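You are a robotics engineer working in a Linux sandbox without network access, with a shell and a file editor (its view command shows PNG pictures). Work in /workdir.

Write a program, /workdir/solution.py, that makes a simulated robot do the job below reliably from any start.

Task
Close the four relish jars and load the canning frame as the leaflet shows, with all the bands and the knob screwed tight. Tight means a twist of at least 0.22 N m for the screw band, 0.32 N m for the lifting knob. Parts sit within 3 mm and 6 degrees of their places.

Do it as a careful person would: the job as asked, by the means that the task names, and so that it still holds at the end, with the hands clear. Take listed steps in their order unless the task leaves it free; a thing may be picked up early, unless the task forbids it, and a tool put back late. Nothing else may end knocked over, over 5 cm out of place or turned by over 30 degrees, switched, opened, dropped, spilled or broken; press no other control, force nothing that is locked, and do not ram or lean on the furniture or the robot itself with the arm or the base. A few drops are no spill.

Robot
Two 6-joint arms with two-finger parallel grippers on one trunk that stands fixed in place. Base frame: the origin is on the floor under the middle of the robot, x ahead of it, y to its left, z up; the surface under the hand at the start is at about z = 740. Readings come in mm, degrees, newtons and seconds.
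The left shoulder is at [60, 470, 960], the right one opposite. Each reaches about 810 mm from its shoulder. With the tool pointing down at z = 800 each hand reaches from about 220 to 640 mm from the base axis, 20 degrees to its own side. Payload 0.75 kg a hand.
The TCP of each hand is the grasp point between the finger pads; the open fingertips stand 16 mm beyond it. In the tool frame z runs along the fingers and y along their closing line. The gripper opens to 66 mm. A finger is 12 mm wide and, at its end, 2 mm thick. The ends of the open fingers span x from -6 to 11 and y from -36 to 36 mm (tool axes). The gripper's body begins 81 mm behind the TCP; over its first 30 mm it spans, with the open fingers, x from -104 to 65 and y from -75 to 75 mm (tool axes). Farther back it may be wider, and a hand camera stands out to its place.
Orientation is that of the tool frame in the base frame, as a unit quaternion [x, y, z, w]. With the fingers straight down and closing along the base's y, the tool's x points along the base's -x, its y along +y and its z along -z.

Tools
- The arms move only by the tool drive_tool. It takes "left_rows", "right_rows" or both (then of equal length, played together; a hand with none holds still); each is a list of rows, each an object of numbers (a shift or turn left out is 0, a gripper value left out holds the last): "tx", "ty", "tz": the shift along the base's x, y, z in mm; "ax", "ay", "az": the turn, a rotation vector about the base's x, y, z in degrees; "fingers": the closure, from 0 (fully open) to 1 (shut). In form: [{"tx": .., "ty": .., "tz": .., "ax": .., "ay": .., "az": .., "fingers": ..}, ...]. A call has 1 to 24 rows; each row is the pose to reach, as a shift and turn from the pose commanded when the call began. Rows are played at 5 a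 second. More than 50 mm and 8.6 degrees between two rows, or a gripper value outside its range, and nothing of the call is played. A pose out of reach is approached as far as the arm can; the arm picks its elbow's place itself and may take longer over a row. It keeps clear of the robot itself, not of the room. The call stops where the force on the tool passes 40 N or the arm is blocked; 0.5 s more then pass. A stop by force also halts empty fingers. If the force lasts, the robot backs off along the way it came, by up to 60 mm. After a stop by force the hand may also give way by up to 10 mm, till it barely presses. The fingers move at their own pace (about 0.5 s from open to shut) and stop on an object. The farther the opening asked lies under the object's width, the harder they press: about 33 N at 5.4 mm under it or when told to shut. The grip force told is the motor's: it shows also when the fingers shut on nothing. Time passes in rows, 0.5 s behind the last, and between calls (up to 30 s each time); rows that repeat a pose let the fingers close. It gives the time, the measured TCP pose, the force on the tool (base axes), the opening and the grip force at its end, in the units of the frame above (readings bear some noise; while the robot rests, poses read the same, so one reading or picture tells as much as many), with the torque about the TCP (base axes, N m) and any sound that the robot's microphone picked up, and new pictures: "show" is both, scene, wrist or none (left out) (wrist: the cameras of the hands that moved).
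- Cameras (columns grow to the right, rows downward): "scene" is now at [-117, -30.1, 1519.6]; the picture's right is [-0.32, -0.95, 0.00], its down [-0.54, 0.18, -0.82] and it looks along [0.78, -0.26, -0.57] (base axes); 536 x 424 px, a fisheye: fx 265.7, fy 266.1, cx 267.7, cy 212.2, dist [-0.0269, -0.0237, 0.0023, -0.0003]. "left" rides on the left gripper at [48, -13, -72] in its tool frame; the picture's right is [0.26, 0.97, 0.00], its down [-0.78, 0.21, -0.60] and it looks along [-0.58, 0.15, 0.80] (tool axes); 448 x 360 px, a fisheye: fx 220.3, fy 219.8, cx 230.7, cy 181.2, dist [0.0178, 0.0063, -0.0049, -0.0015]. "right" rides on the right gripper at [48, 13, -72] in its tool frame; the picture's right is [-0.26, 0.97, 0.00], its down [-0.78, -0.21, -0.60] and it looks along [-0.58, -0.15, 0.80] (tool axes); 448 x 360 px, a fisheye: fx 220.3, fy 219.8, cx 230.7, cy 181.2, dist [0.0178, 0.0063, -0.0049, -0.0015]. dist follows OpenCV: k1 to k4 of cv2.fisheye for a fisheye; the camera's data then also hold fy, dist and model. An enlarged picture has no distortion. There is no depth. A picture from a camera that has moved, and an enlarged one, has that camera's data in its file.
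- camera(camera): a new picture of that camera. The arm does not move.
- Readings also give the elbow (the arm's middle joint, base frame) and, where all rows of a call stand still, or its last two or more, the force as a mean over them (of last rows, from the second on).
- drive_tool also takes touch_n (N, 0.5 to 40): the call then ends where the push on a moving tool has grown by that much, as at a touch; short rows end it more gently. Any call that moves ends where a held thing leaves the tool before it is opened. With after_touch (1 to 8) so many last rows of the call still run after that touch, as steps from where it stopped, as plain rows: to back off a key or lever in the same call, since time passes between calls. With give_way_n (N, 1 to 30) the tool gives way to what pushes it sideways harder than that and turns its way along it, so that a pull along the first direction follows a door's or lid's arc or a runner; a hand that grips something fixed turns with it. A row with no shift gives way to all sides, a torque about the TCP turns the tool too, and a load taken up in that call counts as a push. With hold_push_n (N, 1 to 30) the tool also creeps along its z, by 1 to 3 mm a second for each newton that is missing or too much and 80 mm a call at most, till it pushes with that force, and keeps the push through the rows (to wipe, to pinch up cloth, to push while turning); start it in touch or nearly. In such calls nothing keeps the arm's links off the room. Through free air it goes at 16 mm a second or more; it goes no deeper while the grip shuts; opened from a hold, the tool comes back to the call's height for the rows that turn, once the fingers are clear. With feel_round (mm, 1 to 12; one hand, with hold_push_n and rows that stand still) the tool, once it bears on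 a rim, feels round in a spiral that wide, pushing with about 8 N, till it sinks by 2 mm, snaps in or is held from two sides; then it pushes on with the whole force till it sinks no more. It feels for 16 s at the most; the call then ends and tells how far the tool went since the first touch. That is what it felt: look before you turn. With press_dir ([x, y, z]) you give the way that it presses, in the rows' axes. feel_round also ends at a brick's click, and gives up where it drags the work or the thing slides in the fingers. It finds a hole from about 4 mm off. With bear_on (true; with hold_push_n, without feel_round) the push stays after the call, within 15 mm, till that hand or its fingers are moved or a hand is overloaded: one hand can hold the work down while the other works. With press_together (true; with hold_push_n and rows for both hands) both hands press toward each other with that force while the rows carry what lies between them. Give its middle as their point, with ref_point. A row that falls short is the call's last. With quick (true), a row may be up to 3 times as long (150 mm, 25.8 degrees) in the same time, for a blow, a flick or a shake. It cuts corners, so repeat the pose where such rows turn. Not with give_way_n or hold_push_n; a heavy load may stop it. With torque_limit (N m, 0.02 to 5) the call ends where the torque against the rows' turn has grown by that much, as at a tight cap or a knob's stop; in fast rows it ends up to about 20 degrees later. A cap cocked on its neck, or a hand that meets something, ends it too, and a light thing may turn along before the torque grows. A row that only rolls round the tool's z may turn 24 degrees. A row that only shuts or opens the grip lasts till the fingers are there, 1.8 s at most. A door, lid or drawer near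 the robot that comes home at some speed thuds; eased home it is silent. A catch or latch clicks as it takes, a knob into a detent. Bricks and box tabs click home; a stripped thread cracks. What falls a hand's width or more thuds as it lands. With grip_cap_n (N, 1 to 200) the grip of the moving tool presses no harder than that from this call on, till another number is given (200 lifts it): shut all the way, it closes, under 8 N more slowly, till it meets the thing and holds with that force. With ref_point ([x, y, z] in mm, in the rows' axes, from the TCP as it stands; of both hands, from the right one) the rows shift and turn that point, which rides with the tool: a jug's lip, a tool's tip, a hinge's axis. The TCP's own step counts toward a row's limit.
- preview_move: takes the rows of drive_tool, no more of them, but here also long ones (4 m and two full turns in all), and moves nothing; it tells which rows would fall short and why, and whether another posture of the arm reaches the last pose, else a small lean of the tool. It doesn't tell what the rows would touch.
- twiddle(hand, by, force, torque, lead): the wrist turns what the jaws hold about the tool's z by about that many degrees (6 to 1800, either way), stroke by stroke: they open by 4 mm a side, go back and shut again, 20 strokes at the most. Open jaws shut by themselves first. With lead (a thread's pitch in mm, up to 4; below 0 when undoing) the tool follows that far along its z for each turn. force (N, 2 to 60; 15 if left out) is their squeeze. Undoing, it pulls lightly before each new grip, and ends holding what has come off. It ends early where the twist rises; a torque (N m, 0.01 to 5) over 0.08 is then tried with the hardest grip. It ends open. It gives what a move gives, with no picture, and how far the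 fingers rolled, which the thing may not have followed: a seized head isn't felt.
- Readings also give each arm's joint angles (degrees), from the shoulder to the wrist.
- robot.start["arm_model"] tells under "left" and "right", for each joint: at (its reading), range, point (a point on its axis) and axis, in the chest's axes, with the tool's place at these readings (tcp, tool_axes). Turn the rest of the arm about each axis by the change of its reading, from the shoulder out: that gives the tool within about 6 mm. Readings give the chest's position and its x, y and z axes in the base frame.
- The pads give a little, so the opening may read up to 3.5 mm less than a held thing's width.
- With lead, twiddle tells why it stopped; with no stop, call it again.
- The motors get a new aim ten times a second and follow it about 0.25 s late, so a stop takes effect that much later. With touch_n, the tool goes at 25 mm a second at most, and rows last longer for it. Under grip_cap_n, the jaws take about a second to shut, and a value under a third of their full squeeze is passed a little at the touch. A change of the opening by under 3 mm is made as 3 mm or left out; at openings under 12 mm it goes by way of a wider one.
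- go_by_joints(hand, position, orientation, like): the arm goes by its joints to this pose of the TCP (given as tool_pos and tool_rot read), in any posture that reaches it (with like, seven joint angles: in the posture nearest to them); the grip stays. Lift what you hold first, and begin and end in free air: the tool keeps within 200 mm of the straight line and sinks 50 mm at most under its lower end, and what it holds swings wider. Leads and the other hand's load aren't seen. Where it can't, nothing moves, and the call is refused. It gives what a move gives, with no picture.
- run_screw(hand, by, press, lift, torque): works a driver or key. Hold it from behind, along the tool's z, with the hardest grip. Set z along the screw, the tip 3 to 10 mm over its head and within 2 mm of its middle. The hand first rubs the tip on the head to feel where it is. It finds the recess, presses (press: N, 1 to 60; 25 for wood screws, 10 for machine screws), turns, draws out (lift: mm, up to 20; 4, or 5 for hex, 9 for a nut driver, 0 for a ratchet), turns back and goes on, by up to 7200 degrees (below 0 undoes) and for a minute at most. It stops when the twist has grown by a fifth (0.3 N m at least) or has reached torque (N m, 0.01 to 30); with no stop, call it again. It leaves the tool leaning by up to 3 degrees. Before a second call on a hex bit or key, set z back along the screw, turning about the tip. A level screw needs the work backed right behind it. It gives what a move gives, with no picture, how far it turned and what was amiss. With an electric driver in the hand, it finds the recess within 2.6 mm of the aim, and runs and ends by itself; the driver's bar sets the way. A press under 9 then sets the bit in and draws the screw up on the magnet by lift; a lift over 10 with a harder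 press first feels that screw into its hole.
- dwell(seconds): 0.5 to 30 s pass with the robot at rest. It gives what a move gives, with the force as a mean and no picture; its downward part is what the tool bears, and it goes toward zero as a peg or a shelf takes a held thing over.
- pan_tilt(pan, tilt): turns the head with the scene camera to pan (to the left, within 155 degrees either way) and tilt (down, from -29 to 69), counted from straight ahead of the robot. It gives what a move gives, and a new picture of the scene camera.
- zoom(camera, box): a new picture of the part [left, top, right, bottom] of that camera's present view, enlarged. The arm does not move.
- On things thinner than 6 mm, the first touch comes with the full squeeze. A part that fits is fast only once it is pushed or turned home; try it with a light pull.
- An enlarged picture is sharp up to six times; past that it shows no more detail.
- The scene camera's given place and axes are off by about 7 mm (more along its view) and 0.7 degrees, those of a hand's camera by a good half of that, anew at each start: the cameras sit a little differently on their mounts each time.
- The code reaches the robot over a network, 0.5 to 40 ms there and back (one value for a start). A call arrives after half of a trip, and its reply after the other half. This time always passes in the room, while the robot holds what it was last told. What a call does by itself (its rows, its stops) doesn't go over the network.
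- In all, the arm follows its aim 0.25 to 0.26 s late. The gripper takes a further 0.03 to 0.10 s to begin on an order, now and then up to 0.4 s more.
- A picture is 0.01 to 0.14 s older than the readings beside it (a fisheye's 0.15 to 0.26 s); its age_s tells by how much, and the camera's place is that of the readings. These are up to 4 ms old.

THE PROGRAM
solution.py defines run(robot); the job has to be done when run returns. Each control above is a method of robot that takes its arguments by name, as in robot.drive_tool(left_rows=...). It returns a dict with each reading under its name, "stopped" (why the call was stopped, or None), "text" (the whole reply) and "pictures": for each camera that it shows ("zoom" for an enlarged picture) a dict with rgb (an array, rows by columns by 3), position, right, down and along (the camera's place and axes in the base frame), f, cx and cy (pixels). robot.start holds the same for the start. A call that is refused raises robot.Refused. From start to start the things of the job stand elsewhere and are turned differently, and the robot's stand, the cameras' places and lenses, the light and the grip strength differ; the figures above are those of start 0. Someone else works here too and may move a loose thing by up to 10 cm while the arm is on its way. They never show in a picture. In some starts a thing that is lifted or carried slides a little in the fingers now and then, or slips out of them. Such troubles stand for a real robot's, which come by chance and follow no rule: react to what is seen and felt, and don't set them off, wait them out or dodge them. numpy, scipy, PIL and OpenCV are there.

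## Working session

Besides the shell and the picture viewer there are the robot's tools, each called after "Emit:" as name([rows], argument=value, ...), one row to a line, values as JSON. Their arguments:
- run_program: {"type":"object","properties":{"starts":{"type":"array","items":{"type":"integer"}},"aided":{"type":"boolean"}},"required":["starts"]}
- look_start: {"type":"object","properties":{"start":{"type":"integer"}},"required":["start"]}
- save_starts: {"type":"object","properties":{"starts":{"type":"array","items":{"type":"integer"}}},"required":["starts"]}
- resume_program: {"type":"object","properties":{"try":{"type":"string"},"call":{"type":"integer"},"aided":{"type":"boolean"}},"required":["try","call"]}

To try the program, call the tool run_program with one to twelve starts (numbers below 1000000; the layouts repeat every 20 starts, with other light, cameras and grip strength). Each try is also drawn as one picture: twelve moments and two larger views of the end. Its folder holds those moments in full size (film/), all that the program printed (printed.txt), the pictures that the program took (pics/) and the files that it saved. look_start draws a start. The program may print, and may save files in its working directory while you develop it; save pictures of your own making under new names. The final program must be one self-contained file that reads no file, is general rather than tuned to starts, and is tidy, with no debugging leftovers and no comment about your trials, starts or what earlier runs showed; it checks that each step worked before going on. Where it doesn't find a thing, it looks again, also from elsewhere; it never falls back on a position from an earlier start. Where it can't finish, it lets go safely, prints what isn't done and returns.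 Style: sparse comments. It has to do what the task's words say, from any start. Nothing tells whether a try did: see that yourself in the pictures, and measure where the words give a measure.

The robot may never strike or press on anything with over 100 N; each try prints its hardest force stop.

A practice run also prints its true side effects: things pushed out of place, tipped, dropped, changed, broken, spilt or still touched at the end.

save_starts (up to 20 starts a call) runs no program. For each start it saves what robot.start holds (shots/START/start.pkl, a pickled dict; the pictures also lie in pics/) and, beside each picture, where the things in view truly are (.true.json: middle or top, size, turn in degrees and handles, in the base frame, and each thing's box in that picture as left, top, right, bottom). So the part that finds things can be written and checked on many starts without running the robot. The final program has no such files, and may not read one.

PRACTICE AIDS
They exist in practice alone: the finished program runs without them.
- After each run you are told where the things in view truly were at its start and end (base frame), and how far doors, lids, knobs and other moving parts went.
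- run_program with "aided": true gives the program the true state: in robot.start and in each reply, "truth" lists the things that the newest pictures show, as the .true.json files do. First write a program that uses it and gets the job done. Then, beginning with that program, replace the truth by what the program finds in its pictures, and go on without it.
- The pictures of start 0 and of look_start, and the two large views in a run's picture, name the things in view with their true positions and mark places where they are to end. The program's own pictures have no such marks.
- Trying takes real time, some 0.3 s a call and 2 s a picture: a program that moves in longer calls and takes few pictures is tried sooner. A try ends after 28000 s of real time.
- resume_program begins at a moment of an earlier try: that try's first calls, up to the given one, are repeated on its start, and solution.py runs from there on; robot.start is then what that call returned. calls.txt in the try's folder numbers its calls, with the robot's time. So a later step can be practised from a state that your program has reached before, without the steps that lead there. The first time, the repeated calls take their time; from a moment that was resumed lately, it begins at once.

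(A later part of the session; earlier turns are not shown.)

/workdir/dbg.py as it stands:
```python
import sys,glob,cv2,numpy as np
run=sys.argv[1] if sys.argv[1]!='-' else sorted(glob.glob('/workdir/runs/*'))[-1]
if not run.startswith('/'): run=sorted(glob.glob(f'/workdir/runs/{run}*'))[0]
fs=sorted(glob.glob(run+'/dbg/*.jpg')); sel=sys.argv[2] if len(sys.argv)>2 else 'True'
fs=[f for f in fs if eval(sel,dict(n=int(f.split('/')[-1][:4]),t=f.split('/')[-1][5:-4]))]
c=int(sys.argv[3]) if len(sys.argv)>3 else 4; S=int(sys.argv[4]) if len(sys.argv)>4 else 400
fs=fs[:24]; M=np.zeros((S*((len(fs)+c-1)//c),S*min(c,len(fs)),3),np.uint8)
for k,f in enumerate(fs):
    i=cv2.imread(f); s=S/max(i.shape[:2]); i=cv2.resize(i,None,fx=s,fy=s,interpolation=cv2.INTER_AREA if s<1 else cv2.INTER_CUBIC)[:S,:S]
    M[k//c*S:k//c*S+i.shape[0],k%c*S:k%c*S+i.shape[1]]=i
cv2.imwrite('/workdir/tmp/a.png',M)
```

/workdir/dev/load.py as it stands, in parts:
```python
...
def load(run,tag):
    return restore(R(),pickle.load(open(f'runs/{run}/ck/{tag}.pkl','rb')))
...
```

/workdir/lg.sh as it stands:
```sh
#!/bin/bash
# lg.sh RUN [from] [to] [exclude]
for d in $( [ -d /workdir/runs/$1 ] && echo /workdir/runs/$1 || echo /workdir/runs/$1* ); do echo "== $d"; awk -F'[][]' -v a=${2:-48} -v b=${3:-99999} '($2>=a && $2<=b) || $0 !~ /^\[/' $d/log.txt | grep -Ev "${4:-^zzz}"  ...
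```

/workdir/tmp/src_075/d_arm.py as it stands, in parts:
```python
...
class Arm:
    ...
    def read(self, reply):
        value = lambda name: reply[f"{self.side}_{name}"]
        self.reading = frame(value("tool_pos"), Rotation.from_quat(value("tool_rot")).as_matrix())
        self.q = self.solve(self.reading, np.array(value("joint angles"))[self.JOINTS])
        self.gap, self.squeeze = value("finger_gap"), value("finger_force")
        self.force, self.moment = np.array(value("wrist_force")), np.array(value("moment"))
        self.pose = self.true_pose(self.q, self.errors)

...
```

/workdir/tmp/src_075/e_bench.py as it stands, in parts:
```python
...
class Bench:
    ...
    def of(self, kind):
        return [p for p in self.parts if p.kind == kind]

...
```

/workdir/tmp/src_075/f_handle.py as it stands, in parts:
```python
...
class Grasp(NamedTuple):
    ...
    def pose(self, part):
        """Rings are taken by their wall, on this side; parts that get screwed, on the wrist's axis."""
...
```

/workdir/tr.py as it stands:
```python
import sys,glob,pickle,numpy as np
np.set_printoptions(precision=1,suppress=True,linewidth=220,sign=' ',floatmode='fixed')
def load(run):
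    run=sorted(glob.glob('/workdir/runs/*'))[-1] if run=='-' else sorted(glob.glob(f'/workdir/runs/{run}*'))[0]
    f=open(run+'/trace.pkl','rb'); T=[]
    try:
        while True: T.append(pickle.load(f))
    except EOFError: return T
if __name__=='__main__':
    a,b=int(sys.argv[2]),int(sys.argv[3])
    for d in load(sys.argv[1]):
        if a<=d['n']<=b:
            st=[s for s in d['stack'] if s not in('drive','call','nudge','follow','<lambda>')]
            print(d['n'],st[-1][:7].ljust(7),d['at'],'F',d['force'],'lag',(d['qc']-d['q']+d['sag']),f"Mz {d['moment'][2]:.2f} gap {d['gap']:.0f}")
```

```bash
cd /workdir; grep -h "TROUBLE stopped" runs/07[45]*/log.txt /dev/null -H | sed -E 's/; the commanded pose.*one//; s/runs.//; s/.log.txt//' | cut -c1-200; ./lg.sh 075_start114 415 470 'JUDGE|^ |peck|home'; cat dev/load.py
```

```text
074_start43:[180] TROUBLE stopped in row 9 (left hand): the held thing left the tool ['place_jar', 'bring', 'draw_near', 'follow', 'follow', 'drive', 'drive']
074_start49:[1727] TROUBLE stopped in row 1 (left hand): the held thing left the tool ['place_cross', 'bring', 'sight_from', 'travel', 'follow', 'follow', 'drive', 'drive']
074_start63:[136] TROUBLE stopped in row 7 (left hand): the held thing left the tool ['place_jar', 'drag', 'move', 'follow', 'follow', 'drive', 'drive']
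074_start64:[695] TROUBLE stopped in row 14 (left hand): the held thing left the tool ['place_lid', 'bring', 'sight_from', 'travel', 'follow', 'follow', 'drive', 'drive']
075_start100:[136] TROUBLE stopped in row 23 (left hand): the held thing left the tool ['place_jar', 'drag', 'move', 'follow', 'follow', 'drive', 'drive']
075_start107:[496] TROUBLE stopped in row 16 (left hand): the held thing left the tool ['place_ring', 'bring', 'sight_from', 'travel', 'follow', 'follow', 'drive', 'drive']
075_start107:[1673] TROUBLE stopped in row 11 (right hand): the held thing left the tool ['place_cross', 'fetch', 'set_down', 'travel', 'follow', 'follow', 'drive', 'drive']
075_start107:[1955] TROUBLE stopped in row 20 (left hand): the held thing left the tool ['place_knob', 'bring', 'sight_from', 'travel', 'follow', 'follow', 'drive', 'drive']
075_start111:[586] TROUBLE stopped in row 3 (left hand): the held thing left the tool ['place_ring', 'fetch', 'take', 'move', 'follow', 'follow', 'drive', 'drive']
075_start112:[390] TROUBLE stopped in row 4 (left hand): the held thing left the tool ['place_ring', 'bring', 'sight_from', 'travel', 'follow', 'follow', 'drive', 'drive']
075_start114:[434] TROUBLE stopped in row 1 (left hand): the held thing left the tool ['place_ring', 'bring', 'sight_from', 'travel', 'follow', 'follow', 'drive', 'drive']
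== /workdir/runs/075_start114
[415] dragged [-1.7 -7.1 0.1] [3.3 -7.5 -4.4]
[416] dragged [-0.2 -0.4 -0. ] [-0.9 -3.9 0.1]
[420] m base 0.72 [0.8 1.1 0.1 2.1] err [3.9 1.5 0.1] yaw 0.4
[420] fetch ring [333.3 104.2 746.7] left True G(-90,0,0,1)
[422] m ring 0.98 [-0.2 -0.4 0.7 0. ] err [4.2 0.7 -0.6] tilt 1/0
[424] m ring 0.95 [0.2 -0.3 1.1 0. ] err [4.4 0.4 0.5] tilt 1/0
[429] at grasp ring G(-90,0,0,1) [-1. 0.5 0.2] [-2.5 3. 1.2]
[432] grip ring 1.00 [0.5 -0.1 -0.6 0. ] err [4.2 -0.5 -1. ] tilt 5/3 [2.3 22.1 16.9]
[432] grip ring 1.00 [0.3 -0.1 0. 0. ] err [4. -0.5 -0.4] tilt 5/3 [2.4 21.9 16.3]
[434] STOP stopped in row 1 (left hand): the held thing left the tool; the commanded pose is now the md one None
[434] TEXT stopped in row 1 (left hand): the held thing left the tool; the commanded pose is now the md one
[434] TROUBLE stopped in row 1 (left hand): the held thing left the tool; the commanded pose is now the md one ['place_ring', 'bring', 'sight_from', 'travel', 'follow', 'follow', 'drive', 'd
[442] stock [1, 4, 4, 1, 3, 1, 4, 1]
[449] HUNT ring [491. 301.3 868.7] 0.94 [477.6 312.8 801.3] tilt 110 err [3.2 1.1 2.6] tilt 110/111
[449] fetch ring [474.9 315.4 799.9] left True G(75,0,0,-1)
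[452] m ring 0.97 [0.3 0.9 -2.7 -0.2] err [3.5 2. -0.1] tilt 69/111
[454] m ring 0.98 [0.2 -0.1 -1. -0.4] err [3.7 1.9 -1.1] tilt 69/111
[459] at grasp ring G(75,0,0,-1) [-0. -0.1 -0.2] [0.1 0.3 2.6]
[461] TROUBLE the fingers missed the ring ['place_ring', 'fetch', 'take', 'close_on']
[468] stock [1, 4, 4, 1, 3, 1, 4, 1]
<run_path>.Trouble: the ring is not where it was

import os,glob,json,pickle,sys,time,traceback
for f in sorted(glob.glob('src/[a-g]_*.py')): exec(open(f).read())
exec(open('dev/devlib.py').read().split('_call=Arm.call')[0])
def note(*a): pass
class R: pass
def load(run,tag):
    return restore(R(),pickle.load(open(f'runs/{run}/ck/{tag}.pkl','rb')))
import zlib
from PIL import Image
def stream(f):
    out=[]
    with open(f,'rb') as h:
        while True:
            try: out.append(pickle.load(h))
            except EOFError: return out
_idx={}
def picture(run,crc):
    if run not in _idx:
        c=f'tmp/crc_{run}.pkl'
        if not os.path.exists(c): pickle.dump({zlib.crc32(np.ascontiguousarray(np.array(Image.open(f).convert('RGB'))).tobytes()):f for f in glob.glob(f'runs/{run}/pics/*.png')},open(c,'wb'))
        _idx[run]=pickle.load(open(c,'rb'))
    f=_idx[run].get(crc)
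    if not f: return None
    d=json.load(open(f[:-4]+'.json')); d['rgb']=np.array(Image.open(f).convert('RGB')); return d
def rebuild(run,r):
    p=picture(run,r['crc'])
    if p is None: return None
    v=View(p,r['grey']); v.pose=r['pose']; v.clear=np.frombuffer(zlib.decompress(r['mask']),np.uint8).reshape(v.clear.shape).copy()
    P=[Part(k,T) for k,T,l,o in r['parts']]
    for p,(k,T,l,o) in zip(P,r['parts']): p.level=l; p.on=None if o is None else P[o]
    return v,P,dict(zip(P,r['loose']))
def true_of(r,p):
    c=[t for t in r['truth'] if KIND.get(t['name'])==p.kind]
    t=min(c,key=lambda t:norm(t['centre'][:2]-p.at[:2])) if c else None
    return t if t and norm(t['centre'][:2]-p.at[:2])<25 else None
```

```bash
cd /workdir; ./lg.sh 075_start114 470 620 'JUDGE|^ |peck|home' | cut -c1-150 | head -50; python dbg.py 075_start114 "449<=n<=490" 4 380
```

```text
== /workdir/runs/075_start114
[475] HUNT ring [476.7 314.9 796.9] 0.91 [474.1 316.4 798.5] tilt 70 err [3.6 2.2 1.2] tilt 70/110
[475] fetch ring [474.1 316.4 798.5] left True G(75,0,0,-1)
[478] m ring 0.99 [-0.4 0.2 -2.6 -0.1] err [3.1 2.4 -1.4] tilt 70/110
[480] m ring 0.98 [1.1 -0.1 0.5 -0.2] err [4.3 2.3 -0.8] tilt 70/110
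[486] at grasp ring G(75,0,0,-1) [-0.2 -0. -0.1] [-0.5 0.2 2.6]
[488] TROUBLE the fingers missed the ring ['place_ring', 'fetch', 'take', 'close_on']
[495] stock [1, 4, 4, 1, 3, 1, 4, 1]
[502] HUNT ring [476.3 315.3 797.2] 0.92 [473.3 316.3 798.5] tilt 70 err [3.8 2.1 1.2] tilt 70/110
[502] fetch ring [473.3 316.3 798.5] left True G(75,0,0,-1)
[505] m ring 0.99 [0.2 0.1 -1.4 -0.2] err [4. 2.2 -0.2] tilt 70/110
[507] m ring 0.96 [0.4 0. -0.7 -0.2] err [4.4 2.3 -1. ] tilt 70/110
[513] at grasp ring G(75,0,0,-1) [-0.2 -0.5 0.1] [0.8 -0.3 1.9]
[515] TROUBLE the fingers missed the ring ['place_ring', 'fetch', 'take', 'close_on']
[522] stock [1, 4, 4, 1, 3, 1, 4, 1]
[529] HUNT ring [475.4 315.3 797. ] 0.93 [476.1 313.7 800.4] tilt 110 err [3.7 1.9 1.7] tilt 110/110
[529] fetch ring [473.3 316.1 799. ] left True G(75,0,0,-1)
[532] m ring 0.99 [-0.3 0.5 -1.2 0.2] err [3.4 2.4 0.5] tilt 70/110
[534] m ring 0.99 [0.4 0.2 -1.5 -0.2] err [3.8 2.6 -1.1] tilt 70/110
[540] at grasp ring G(75,0,0,-1) [-0.5 -0.1 -1.2] [-0.9 0.4 1.5]
[542] TROUBLE the fingers missed the ring ['place_ring', 'fetch', 'take', 'close_on']
[549] stock [1, 4, 4, 1, 3, 1, 4, 1]
[556] HUNT ring [474.8 315.6 796.9] 0.91 [475. 314.1 800.1] tilt 111 err [4.5 1.3 1.4] tilt 111/111
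[556] fetch ring [472.1 316.5 798.7] left True G(75,0,0,-1)
[559] m ring 0.96 [-0.3 0.4 -1.2 0.1] err [4.2 1.7 0.1] tilt 70/111
[561] m ring 0.98 [0.5 0. -0.7 -0.1] err [4.7 1.7 -0.6] tilt 69/111
[566] at grasp ring G(75,0,0,-1) [-0.6 0.6 -0.3] [0.3 -0.4 1.1]
[568] TROUBLE the fingers missed the ring ['place_ring', 'fetch', 'take', 'close_on']
[575] stock [1, 4, 4, 1, 3, 1, 4, 1]
[582] HUNT ring [473.7 315.7 797.4] 0.92 [470. 316.6 799.6] tilt 71 err [3.4 1.3 2.3] tilt 71/110
[582] fetch ring [470. 316.6 799.6] left True G(75,0,0,-1)
[585] m ring 0.97 [0.1 0.9 -2.1 0.1] err [3.6 2.2 0.2] tilt 70/110
[587] m ring 0.96 [0.6 -0.3 -0.5 -0.2] err [4.2 1.9 -0.3] tilt 70/110
[592] at grasp ring G(75,0,0,-1) [-0.1 0.1 -0.5] [0. -0.2 1.8]
[594] TROUBLE the fingers missed the ring ['place_ring', 'fetch', 'take', 'close_on']
[601] stock [1, 4, 4, 1, 3, 1, 4, 1]
[608] HUNT ring [472.2 315.9 797.7] 0.93 [472. 314. 800.5] tilt 110 err [3.6 1.2 1.8] tilt 110/111
[608] fetch ring [469.1 316.3 799.1] left True G(-105,0,0,1)
[610] m ring 0.48 [0.8 -0.7 -2.2 -0.1] err [4.4 0.4 -0.5] tilt 72/111
[612] m ring 0.26 [-0.2 -0.4 -0.2 -0.9] err [4.2 0. -0.6] tilt 71/111
[612] TROUBLE the ring is not where it was ['place_ring', 'fetch', 'take', 'close_on', '<lambda>', 'look']
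[619] stock [1, 4, 4, 1, 3, 1, 4, 1]
<run_path>.Trouble: the ring is not where it was
```

View /workdir/tmp/a.png

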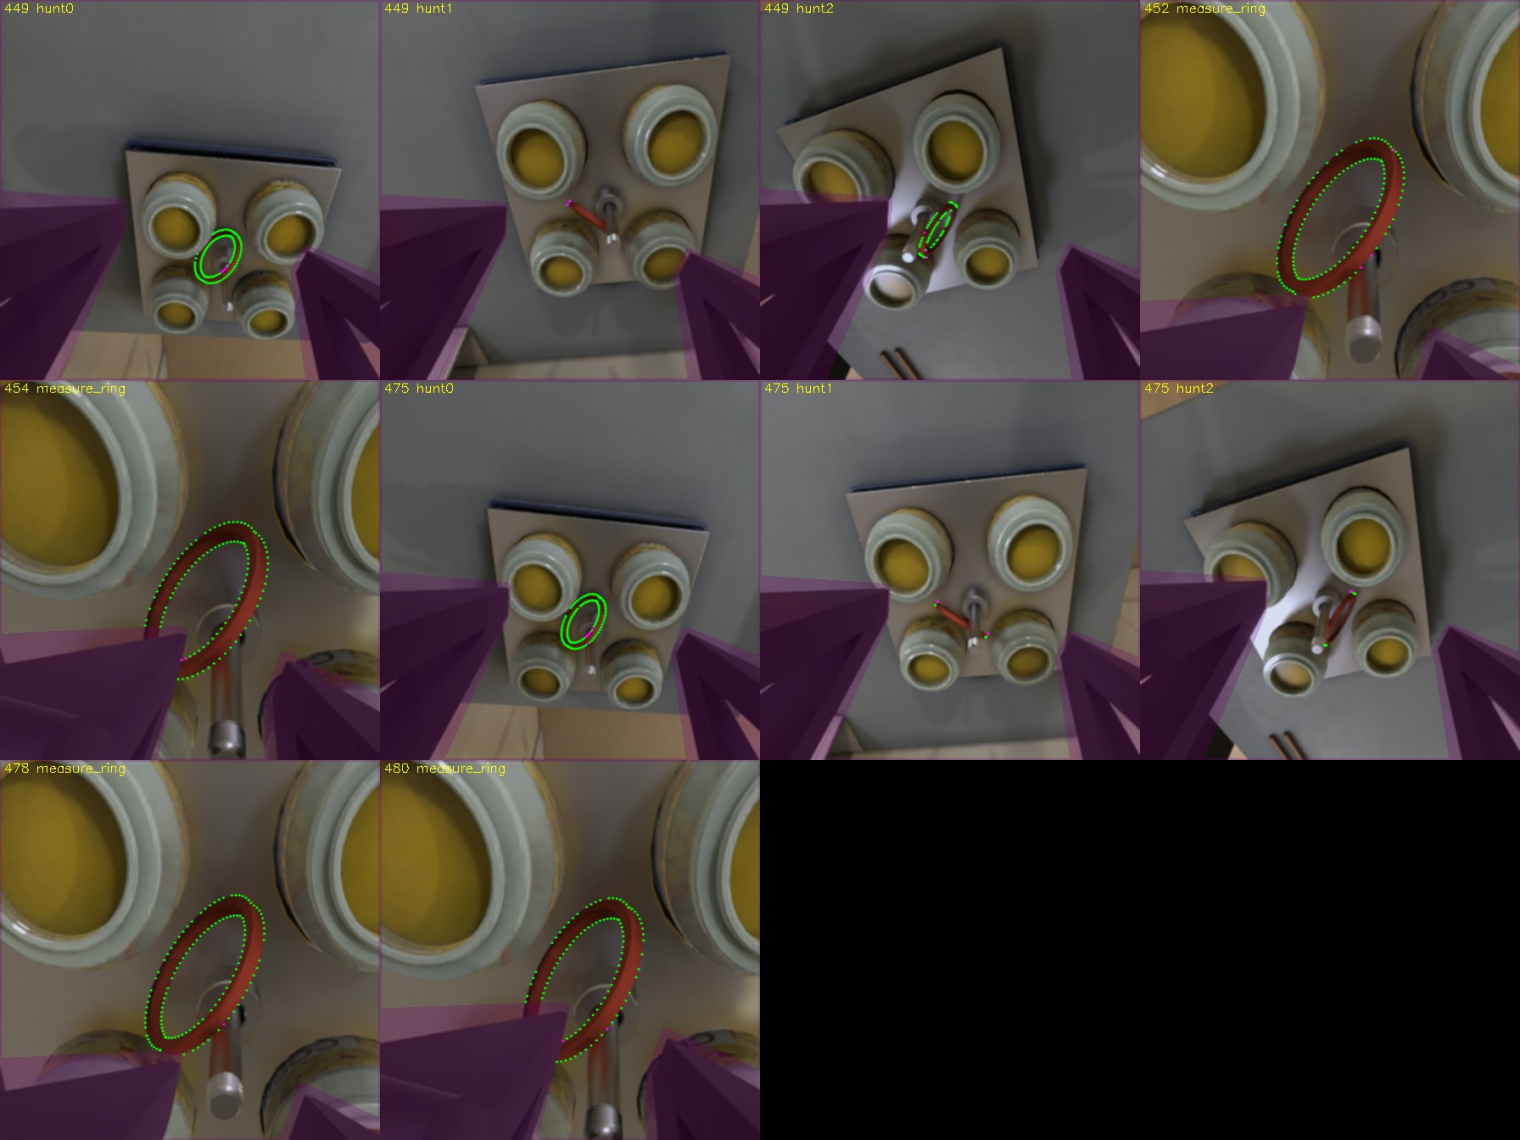

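```bash
cd /workdir; python tr.py 075_start114 455 462; python tr.py 075_start114 485 489;  python - <<'E'
exec(open('dev/load.py').read())
j=load('075_start114','end')
for p in j.of('ring'): print(p.at,p.pose[:3,2].round(2),p.fallen)
E
cat src/b_shapes.py | sed -n 120,225p
```

```text
455 lower   [ 468.5  320.3  829.3] F [ 1.3  0.2  1.9] lag [ 0.1  1.1  0.4  0.3 -0.3 -0.0] Mz -0.02 gap 22
456 lower   [ 469.3  320.1  823.2] F [ 0.4 -0.3  1.5] lag [-0.0  0.9  0.6  0.2 -0.4 -0.0] Mz -0.03 gap 22
457 lower   [ 469.1  320.2  820.3] F [ 0.6 -0.2  1.5] lag [-0.0  1.0  0.5  0.2 -0.4 -0.0] Mz -0.02 gap 22
458 lower   [ 469.0  320.1  817.3] F [ 1.2 -0.6  1.4] lag [-0.0  1.0  0.5  0.2 -0.4  0.1] Mz -0.05 gap 22
459 lower   [ 469.1  320.0  814.9] F [ 0.1  0.3  2.6] lag [-0.0  1.0  0.4  0.2 -0.2  0.1] Mz -0.01 gap 22
460 set_fin [ 469.1  319.3  814.6] F [ 0.5 -0.6  2.3] lag [-0.0  0.1  0.1  0.0  0.0  0.2] Mz -0.04 gap 9
461 set_fin [ 469.0  319.3  814.5] F [ 1.5 -0.1 -0.1] lag [-0.0  0.1  0.1  0.0  0.0  0.2] Mz 0.01 gap 22
485 lower   [ 468.6  320.3  817.2] F [ 0.5  0.7  1.5] lag [-0.1  1.0  0.4 -0.1 -0.2  0.1] Mz 0.06 gap 22
486 lower   [ 468.8  320.3  815.6] F [-0.5  0.2  2.6] lag [-0.1  1.1  0.3 -0.1 -0.1  0.3] Mz 0.01 gap 22
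487 set_fin [ 468.7  319.8  815.3] F [-2.6 -1.4  1.7] lag [-0.1  0.1  0.0 -0.2  0.0 -0.0] Mz 0.02 gap 9
488 set_fin [ 468.7  319.8  815.4] F [ 0.3 -1.1 -0.3] lag [-0.1  0.1  0.0 -0.2 -0.0 -0.0] Mz 0.03 gap 22
[329.   38.5 744.7] [-0.  0.  1.] False
[ 303.9 -144.8  741.4] [-0.1 -0.1  1. ] False
[309.3 -50.9 745. ] [-0.3  0.   0.9] False
[469.2 316.  799.7] [ 0.8 -0.6  0.3] True
                   + fourfold([circle(28.8, z, PITCH, PITCH, 36) for z in (28, 30)]),
                   [(9.9, 30, 50, 6)], plate_solid),
    "jar": Shape(29, 75, [(GLASS, [(0, 0), (28.2, 0), (28.2, 54.3), (23.7, 65), (23.7, 71.4), (19.3, 71.4),
                                   (19.3, 75), (17.05, 75), (17.05, 50), (0, 50)]),
                          (YELLOW, (27.2, 28.2, 4, 52.5)), (SHADE, (17.05, 17.65, 66.2, 74.4)),
                          (YELLOW, (0, 17.75, 40, 66.2))],
                 [circle(*c) for c in ((28.2, 4), (28.2, 52.5), (28.2, 54.3), (23.7, 71.4), (17.05, 74.4),
                                       (16.9, 66.2), (19.3, 74.4))], [(28.2, 6, 52.5, 14), (23.7, 65, 71.4, 3)]),
    "ring": Shape(24, 4, [(RED, (19.7, 23.6, 0, 4))], [circle(r, z) for r in (19.7, 23.6) for z in (.4, 3.6)]),
    "lid": Shape(24, 12, [(WHITE, [(0, 0), (16, 0), (16, 6.5), (23.4, 6.5), (23.4, 11.5), (22.7, 12), (0, 12)])],
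                 [circle(23.4, 6.5), circle(23.4, 11.5)], [(23.4, 6.5, 11.5, 3)]),
    "band": Shape(28, 19, [(GOLD, [(24, 0), (26.8, 0), (26.8, 18.4), (26.3, 19), (17.85, 19), (17.85, 16.5),
                                   (24, 16.5)]), (SHADE, (0, 23.8, 0, .5))],
                  [circle(*c) for c in ((26.8, .2), (26.8, 18.4), (17.85, 18.6), (17.85, 16.5))],
                  [(26.8, 0, 18.4, 8)]),
    "cross": Shape(90, 18, hub(12, 0, 18),
                   fourfold([segment((14, y, z), (83.3, y, z), 14) for y in (-8, 8) for z in (0, 3)]
                            + [segment((83.3, -8, z), (83.3, 8, z), 4) for z in (0, 3)])
                   + [circle(r, 17.7, n=40) for r in (4.7, 11.9)], [(12, 4, 17, 6)], cross_solid),
    "knob": Shape(20, 24, [(BLACK, [(0, 0), (9.5, 0), (9.5, 12), (18.2, 12), (18.2, 19.5), (14.8, 24), (0, 24)])],
                  [circle(9.5, 0, n=40), circle(18.2, 12), circle(18.2, 19.5), circle(14.8, 24)],
                  [(18.2, 12, 19.5, 5), (9.5, 0, 12, 4)]),
    "rails": Shape(145, 8, [], [segment((x, -144, z), (x, 144, z), 60) for x in (-14, -8, 8, 14) for z in (0, 8)]
                   + [segment((x - 3, y, 8), (x + 3, y, 8), 10) for x in (-11, 11) for y in (-144, 144)],
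                   solid=rails_solid),
    "leaflet": Shape(215, 60, [], [segment((0, -214, 0), (0, 214, 0), 30)]
                     + [segment((0, y, 0), (10, y, 60), 20) for y in (-214, 214)], solid=leaflet_solid),
}


# ---------------------------------------------------------------- keeping clear

class Bulk:
    """The room a thing takes: upright tubes (r0, r1, z0, z1) and boxes (two corners)."""

    def __init__(self, tubes=(), boxes=()):
        self.tubes, self.boxes = tubes, np.array(boxes, float).reshape(-1, 2, 3)
        self.radius = max([t[1] for t in tubes] + [norm(np.abs(b[:, :2]).max(0)) for b in self.boxes])
        rims = [circle(r, z, n=int(r) + 6)[0] for _, r, *heights in tubes for z in heights]
        self.points = np.vstack(rims + [lattice(*b, 12) for b in self.boxes if b[1, 2] < 40] + [(0, 0, 0)])

    def distance(self, P, enough):
        """The least signed distance of the points, given as three rows, unless that is more than enough."""
        low, high = P.min(1) - max(enough, 0), P.max(1) + max(enough, 0)
        gaps = [np.maximum(a[:, None] - P, P - b[:, None]) for a, b in self.boxes if (a < high).all() and (b > low).all()]
        for r0, r1, z0, z1 in self.tubes:
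            if z1 > low[2]:
                r = np.sqrt(P[0] ** 2 + P[1] ** 2)
                gaps.append(np.array([np.maximum(r - r1, r0 - r if r0 else -r1), np.maximum(z0 - P[2], P[2] - z1)]))
        for gap in gaps:
            deepest = gap.max(0).min()
            enough = min(enough, deepest if deepest < 0 else np.sqrt(np.square(np.maximum(gap, 0)).sum(0).min()))
        return float(enough)


def lattice(low, high, step):
    ticks = [np.linspace(a, b, int(np.ceil((b - a) / step)) + 1) for a, b in zip(low, high)]
    return np.stack(np.meshgrid(*ticks), -1).reshape(-1, 3)


@lru_cache(maxsize=None)
def hand_points(opening):
    """Points on the fingers, the camera and the gripper's body, in the tool's frame."""
    depth = (-81, -45, -20, 16)
    fingers = []
    for z in np.linspace(-81, 16, 21):
        x0, x1, y0, y1 = (np.interp(z, depth, v) for v in ((-32, -28, -14, -2.5), (32, 29, 19, 9), (3, 3, 2.5, 0),
                                                           (36, 23, 14, 1.5)))
        fingers.append(lattice((x0, y0, z), (x1, y1, z), 8) + (0, opening / 2, 0))
    fingers = np.vstack(fingers)
    return np.vstack([fingers, fingers * (1, -1, 1), lattice((32, -32, -81), (66, 32, -62), 10),
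                      lattice((-38, -76, -81), (38, 76, -81), 10), lattice((-106, -28, -81), (-38, 28, -81), 10),
                      lattice((-40, -76, -115), (66, 76, -115), 30), lattice((-122, -28, -145), (-122, 28, -100), 30),
                      lattice((-40, -40, -230), (40, 40, -160), 80)])


def furniture(right, left):
    """The rails, the wall, and the leaflet that leans on it between these two edges."""
    return Bulk([], [[(x - 3, -144, 0), (x + 3, 144, 8)] for x in (-11, 11)] + [[(366, -1500, 0), (600, 1500, 900)]]
                + [[(294 + z / 6.5, right, z), (400, left, z + 52)] for z in range(0, 300, 50)])


# The rails are the landmark of the table: its top, the leaflet and the wall are given from their middle.
TOP = np.array([(-80, -630), (370, 470)])
BULKS = {
    "base": Bulk([(0, 4.1, 0, 118)], [[(-85, -85, 0), (85, 85, 15.5)]]),
    "plate": Bulk([(0, 9.9, 30, 50)], [[(-81, -81, 0), (81, 81, 30)]]),
    "jar": Bulk([(0, 28.2, 0, 57), (0, 23.7, 57, 75)]),
    "ring": Bulk([(19.7, 23.6, 0, 4)]),
    "lid": Bulk([(0, 16.5, 0, 6), (0, 23.4, 6, 12)]),
    "band": Bulk([(0, 26.8, 0, 19)]),
    "cross": Bulk([(0, 12, 0, 18)], [[(-83.3, -8, 0), (83.3, 8, 3)], [(-8, -83.3, 0), (8, 83.3, 3)]]),
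    "knob": Bulk([(0, 9.5, 0, 12), (0, 18.2, 12, 24)]),
    "rails": furniture(-400, 220),
}


def clearance(P, parts, enough=40.0):
    """How far these points stay from the parts, up to a distance that is enough."""
    P = np.ascontiguousarray(P.T)
    low, high = P[:2].min(1), P[:2].max(1)
    middles = np.reshape([part.at[:2] for part in parts], (-1, 2))
    for part, away in zip(parts, np.linalg.norm(np.clip(middles, low, high) - middles, axis=1)):
        if away < part.bulk.radius + enough + 20:
            enough = part.bulk.distance(part.pose[:3, :3].T @ (P - part.at[:, None]), enough)
    return enough
```

```bash
cd /workdir; ./lg.sh 075_start105 420 600 'JUDGE|^ |peck|home|at grasp' | cut -c1-150 | head -40; python dbg.py 075_start105 "430<=n<=487" 4 380
```

```text
== /workdir/runs/075_start105
[428] grip ring 0.99 [1.2 0.2 -0.6 0. ] err [3.8 6.4 -0.7] tilt 3/1 [3.3 22.4 18.2]
[428] grip ring 0.99 [1.2 0.1 -0.3 0. ] err [3.8 6.3 -0.4] tilt 2/1 [3.3 22.3 17.9]
[430] INJECT ring [-65.3 38.3 105.7] 11/30
[430] TROUBLE injected drop ['place_ring', 'bring', 'sight_from', 'travel', 'follow']
[441] set down ring [0.6 0.3 -6.1] [1.4 1.6 8. ]
[450] stock [1, 4, 4, 1, 3, 1, 4, 1]
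[457] HUNT ring [443.9 561.6 742. ] 0.91 [436.8 448.9 761. ] tilt 113 err [3.5 6.4 -1.8] tilt 113/113
[457] drag [531.9 446.2 740. ] [60. 90. 0.] left G(0,0,0,0) [array([60., 90., 0.])]
[459] m base 0.77 [0.3 1.1 -0.6 0.1] err [2. 7.9 -0.6] yaw 0.2
[461] m base 0.75 [0.2 -0.1 -0.7 0. ] err [2. 7.7 -0.7] yaw 0.3
[468] dragged [-1. -11. -0.4] [-11.2 -5.6 1.1]
[469] dragged [1. -3.1 -0.6] [1.3 -4.4 1.1]
[473] m base 0.75 [-0.2 0.9 -0.8 1.2] err [1.5 7.8 -0.8] yaw 0.5
[473] fetch ring [440.3 449.9 759.5] left True G(-75,0,0,-1)
[475] m ring 0.12 [1.1 -0.4 -0.1 1. ] err [-6.1 -0.4 18.3] tilt 63/180
[475] TROUBLE the ring is not where it was ['place_ring', 'fetch', 'take', 'close_on', '<lambda>', 'look']
[482] stock [1, 4, 4, 1, 4, 1, 4, 1]
[482] fetch ring [438.4 453.5 756.2] left True G(-45,0,0,-1)
[485] m ring 0.12 [1.7 1.9 0.3 2.1] err [0.7 5.8 14.9] tilt 79/180
[485] TROUBLE the ring is not where it was ['place_ring', 'fetch', 'take', 'close_on', '<lambda>', 'look']
[492] stock [1, 4, 4, 1, 4, 1, 4, 1]
[492] fetch ring [440.3 455.1 753.6] left True G(-45,0,0,-1)
[495] m ring 0.15 [2.5 2.7 0.3 2. ] err [1.2 5.9 12.4] tilt 77/180
[495] TROUBLE the ring is not where it was ['place_ring', 'fetch', 'take', 'close_on', '<lambda>', 'look']
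[502] stock [1, 4, 4, 1, 4, 1, 4, 1]
[502] fetch ring [442.2 456.5 751.2] left True G(-45,0,0,-1)
[505] m ring 0.11 [-1.8 -0.7 0. -0.3] err [-1.3 8.6 9.5] tilt 80/180
[505] TROUBLE the ring is not where it was ['place_ring', 'fetch', 'take', 'close_on', '<lambda>', 'look']
[512] stock [1, 4, 4, 1, 4, 1, 4, 1]
[512] fetch ring [443.8 457.8 749. ] left True G(-45,0,0,-1)
[515] m ring 0.15 [0.7 1.3 0.2 1.6] err [1.7 6.1 7.5] tilt 80/180
[515] TROUBLE the ring is not where it was ['place_ring', 'fetch', 'take', 'close_on', '<lambda>', 'look']
[522] stock [1, 4, 4, 1, 4, 1, 4, 1]
[522] fetch ring [445.2 458.9 747.1] left True G(-45,0,0,-1)
[525] m ring 0.14 [1. -0.5 0.4 0.7] err [2.2 6.6 6. ] tilt 78/180
[525] TROUBLE the ring is not where it was ['place_ring', 'fetch', 'take', 'close_on', '<lambda>', 'look']
[532] stock [1, 4, 4, 1, 4, 1, 4, 1]
[532] fetch ring [446.4 459.8 745.6] left True G(-45,0,0,-1)
[535] m ring 0.12 [1.2 0.3 0.5 1.3] err [3.6 7.2 4.5] tilt 78/180
```

View /workdir/tmp/a.png

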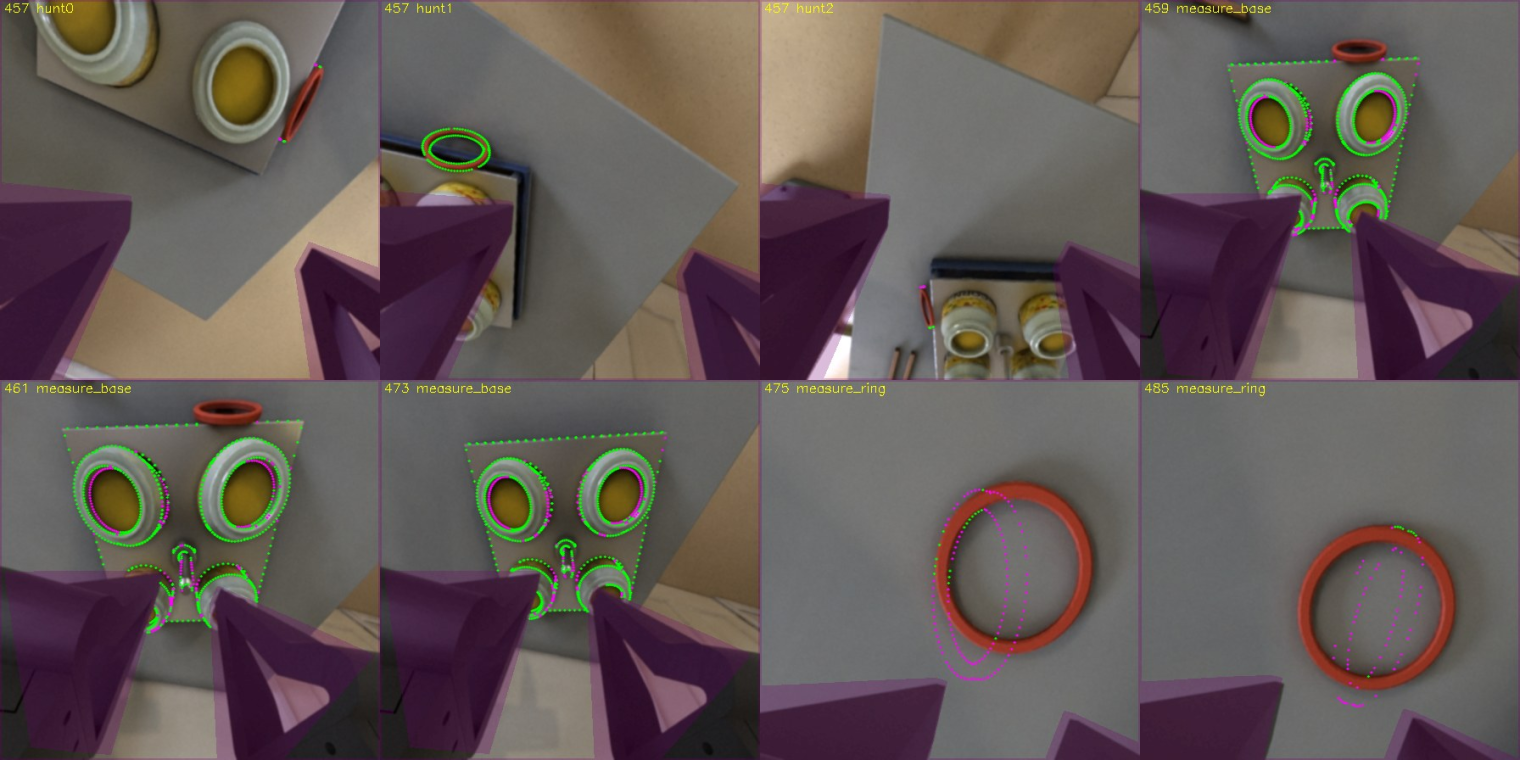

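```bash
cd /workdir; ./lg.sh 075_start111 1140 1420 'JUDGE|^ |home|at grasp' | cut -c1-170 | awk '/peck/{n++; if(n>5) next} {print}' | head -44; python dbg.py 075_start111 "1148<=n<=1260" 5 300
```

```text
== /workdir/runs/075_start111
[1145] grip band 0.93 [1. 0.5 -1.9 -0. ] [3.6 1.1 22.6]
[1145] grip band 0.93 [1. 0.5 -1.9 -0. ] [3.6 1.1 22.6]
[1148] INJECT band [50.8 -98.1 88.5] 8/32
[1148] TROUBLE injected drop ['place_band', 'bring', 'sight_from', 'travel', 'follow']
[1153] set down band [3.5 -0.8 10. ] [0.1 2.2 10.7]
[1162] stock [1, 4, 4, 1, 4, 1, 4, 1]
[1162] fetch band [485. 148.4 740. ] left True G(-45,0,0,0)
[1165] m band 0.57 [0.7 -0.3 -0.7 -0.2] 
[1167] m band 0.59 [0.1 0.4 -0.3 0. ] 
[1175] grip band 0.55 [0.2 0.7 0.2 -0. ] [-0.1 0.6 21.9]
[1175] grip band 0.57 [0.2 0.7 0.3 0. ] [-0.1 0.6 21.9]
[1177] grip band 0.60 [0.3 -0.1 -0. 0. ] [-0.4 0.7 22. ]
[1177] grip band 0.60 [0.3 -0.2 -0.1 0. ] [-0.4 0.7 22. ]
[1178] m jar 0.95 [-0.1 -0.5 0.6 -1.4] err [2.5 -2.7 0.1] | held 0.59 [-0.1 -0. 0.4] 
[1180] m jar 0.82 [-0. 0.4 0.5 3.5] err [2.5 -2.3 0. ] | held 0.59 [-0.2 0.4 -0.3] 
[1186] peck band [-0. -0.] [1.2 -0.2 17.1] [2.4 -0.4 15. ]
[1195] peck band [-0. -0.] [0.2 -0. 17. ] [0.5 0.7 11.4]
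[1206] peck band [-0.7 0.7] [-0.6 0.8 17.1] [-1.4 1.2 10.4]
[1217] peck band [-0.4 -1.1] [-0.6 -1.1 17.2] [-0.9 1.3 8.5]
[1228] peck band [0.7 1. ] [1.2 0.7 17. ] [0.7 0.3 12.5]
[1364] TROUBLE the band does not go in ['place_band', 'insert']
[1372] set down band [2.2 -1.4 -0.8] [-3.7 3.4 10.2]
[1381] stock [1, 4, 4, 1, 4, 1, 4, 1]
[1381] fetch band [478.9 186.5 740. ] left True G(-30,0,0,0)
[1384] m band 0.52 [0.6 -0.5 -0.3 -0. ] 
[1386] m band 0.52 [0.2 0.7 -0.8 0.4] 
[1394] grip band 0.55 [0.1 0.4 -0. 0. ] [-1.3 0.4 20.4]
[1394] grip band 0.55 [0.2 0.4 -0. 0.1] [-1.3 0.4 20.4]
[1396] grip band 0.58 [0.2 -0.1 0.1 0. ] [-1.5 0.4 20.3]
[1396] grip band 0.57 [0.2 -0.1 0.1 0. ] [-1.5 0.4 20.3]
[1397] m jar 0.94 [-0.2 -0.4 0.7 -0.9] err [2.6 -2.1 0.2] | held 0.47 [-0. 0.1 0.5] 
[1399] m jar 0.72 [0.4 0.4 0.4 0.1] err [3.1 -1.7 -0.1] | held 0.60 [0.1 0.1 -0.5] 
```

View /workdir/tmp/a.png

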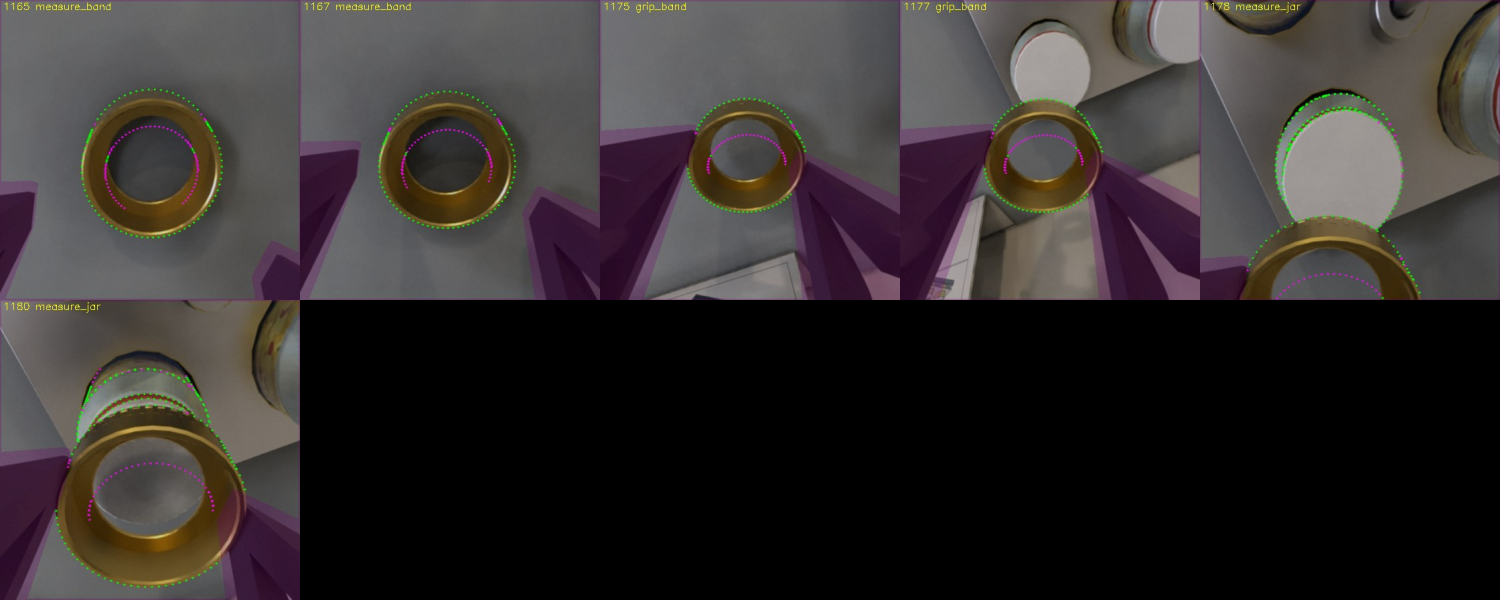

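```bash
cd /workdir; grep -H "TROUBLE" runs/075*/log.txt | grep -E "reach|base is not|jar is not|band is not|ring is not.*check|missed the knob" | grep -v start109 | sed -E 's/runs.075_//; s/.log.txt//' | cut -c1-190; grep -h "TEXT" runs/075_start101/log.txt | cut -c1-250; python - <<'E'
import sys; sys.argv=['x']
exec(open('tr.py').read().split("if __name__")[0])
for run,a,b in (('075_start101',94,97),('075_start101',127,130),('075_start109',77,85)):
    for d in load(run):
        if a<=d['n']<=b: print(run[-3:],d['n'],d['stack'][-6:-3],d['at'],'raw',d['raw'],'qc',d['qc'],'gap',d['gap'])
E
grep -n "^96\b\|^ *96 " runs/075_start101/calls.txt | cut -c1-400; head -c 600 runs/075_start101/calls.txt
```

```text
start101:[96] TROUBLE a pose is out of reach ['place_plate', 'bring', 'sight_from', 'travel', 'follow', 'follow', 'drive', 'drive']
start101:[129] TROUBLE a pose is out of reach ['place_plate', 'bring', 'sight_from', 'travel', 'follow', 'follow', 'drive', 'drive']
start101:[426] TROUBLE the base is not where it was ['place_jar', 'fetch', 'drag', 'look_at_frame', 'look']
start101:[1439] TROUBLE the band is not where it was ['place_band', 'fetch', 'take', 'close_on', '<lambda>', 'look']
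start105:[173] TROUBLE the jar is not where it was ['place_jar', 'fetch', 'take', 'close_on', '<lambda>', 'look']
start105:[283] TROUBLE the base is not where it was ['place_jar', 'drag', 'look_at_frame', 'look']
start107:[1888] TROUBLE the fingers missed the knob ['place_knob', 'fetch', 'take', 'close_on']
start112:[345] TROUBLE the base is not where it was ['place_ring', 'drag', 'look_at_frame', 'look']
[96] TEXT .1, 1265.1] left joints allow a turn about the tool's z of: [0.0, -350.0] chest position: [0.0, -0.3, 960.1] chest axes: [[1.0, 0.0, 0.0], [0.0, 1.0, 0.0], [0.0, 0.0, 1.0]] head pan, tilt: [0.0, 50.0]
[129] TEXT .9, 1264.9] left joints allow a turn about the tool's z of: [0.0, -350.0] chest position: [0.0, -0.3, 960.1] chest axes: [[1.0, 0.0, 0.0], [0.0, 1.0, 0.0], [0.0, 0.0, 1.0]] head pan, tilt: [0.0, 50.0]
101 94 ['take', 'move', 'follow'] [ 611.7  151.2  793.5] raw [ 44.6  64.0  43.9 -49.9  67.7 -86.5] qc [ 44.5  60.5  43.9 -50.2  68.0 -86.7] gap 19.3
101 96 ['sight_from', 'travel', 'follow'] [ 536.0   81.7  913.0] raw [  40.9   28.6   86.3   -5.0   22.4 -175.2] qc [  40.9   28.6   86.3   -5.1   22.5 -175.0] gap 19.3
101 127 ['take', 'move', 'follow'] [ 587.2  159.8  794.9] raw [ 46.9  57.7  59.4 -58.5  63.9 -74.8] qc [ 46.8  54.3  59.3 -58.6  64.4 -75.1] gap 19.5
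101 129 ['sight_from', 'travel', 'follow'] [ 553.8    0.9  902.4] raw [  45.1   41.1   68.5   -5.0   23.4 -174.7] qc [  45.1   41.1   68.6   -5.0   23.3 -174.6] gap 19.5
109 77 ['take', 'move', 'follow'] [ 601.0  183.4  797.3] raw [  25.1   42.2   84.1   37.5   20.5  124.1] qc [  25.1   39.1   83.8   37.6   20.7  124.3] gap 19.1
109 79 ['sight_from', 'travel', 'follow'] [ 571.2   55.4  905.9] raw [  38.2   40.0   64.3    9.5   37.0  160.0] qc [  38.2   39.4   63.1   10.0   37.1  159.6] gap 19.1
109 80 ['sight_from', 'travel', 'follow'] [ 572.5   42.2  910.4] raw [  39.1   41.5   61.3    9.1   37.6  160.9] qc [  39.2   41.2   59.9    9.0   38.3  161.1] gap 33.0
109 82 ['set_down', 'travel', 'follow'] [ 521.5  189.6  846.7] raw [  32.8   24.1  106.6    1.8    8.0  174.9] qc [  32.8   24.1  106.6    2.0    8.1  174.7] gap 33.0
109 84 ['set_down', 'travel', 'follow'] [ 521.3  189.7  921.2] raw [  32.5   16.0  102.8    0.7   19.7  176.0] qc [  32.5   16.0  102.7    0.8   19.8  175.8] gap 33.0
96:96 185.3 s drive_tool
1 3.1 s go_by_joints
2 5.8 s go_by_joints
3 7.0 s pan_tilt
4 7.1 s zoom
5 7.1 s zoom
6 7.2 s zoom
7 7.3 s zoom
8 7.8 s zoom
9 40.0 s go_by_joints
10 41.8 s drive_tool
11 41.8 s camera
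12 44.2 s drive_tool
13 44.2 s camera
14 44.3 s zoom
15 46.5 s drive_tool
16 46.5 s camera
17 49.9 s drive_tool
18 50.0 s camera
19 50.0 s zoom
20 52.2 s drive_tool
21 52.2 s camera
22 55.2 s drive_tool
23 55.3 s camera
24 55.3 s zoom
25 60.7 s drive_tool
26 69.0 s go_by_joints
27 71.2 s go_by_joints
28 72.9 s drive_tool
29 73.0 s camera
30 75.3 s drive_tool
31 75.4 s camera
32 75.4 s zoom
33 77.6 s drive_tool
34
```

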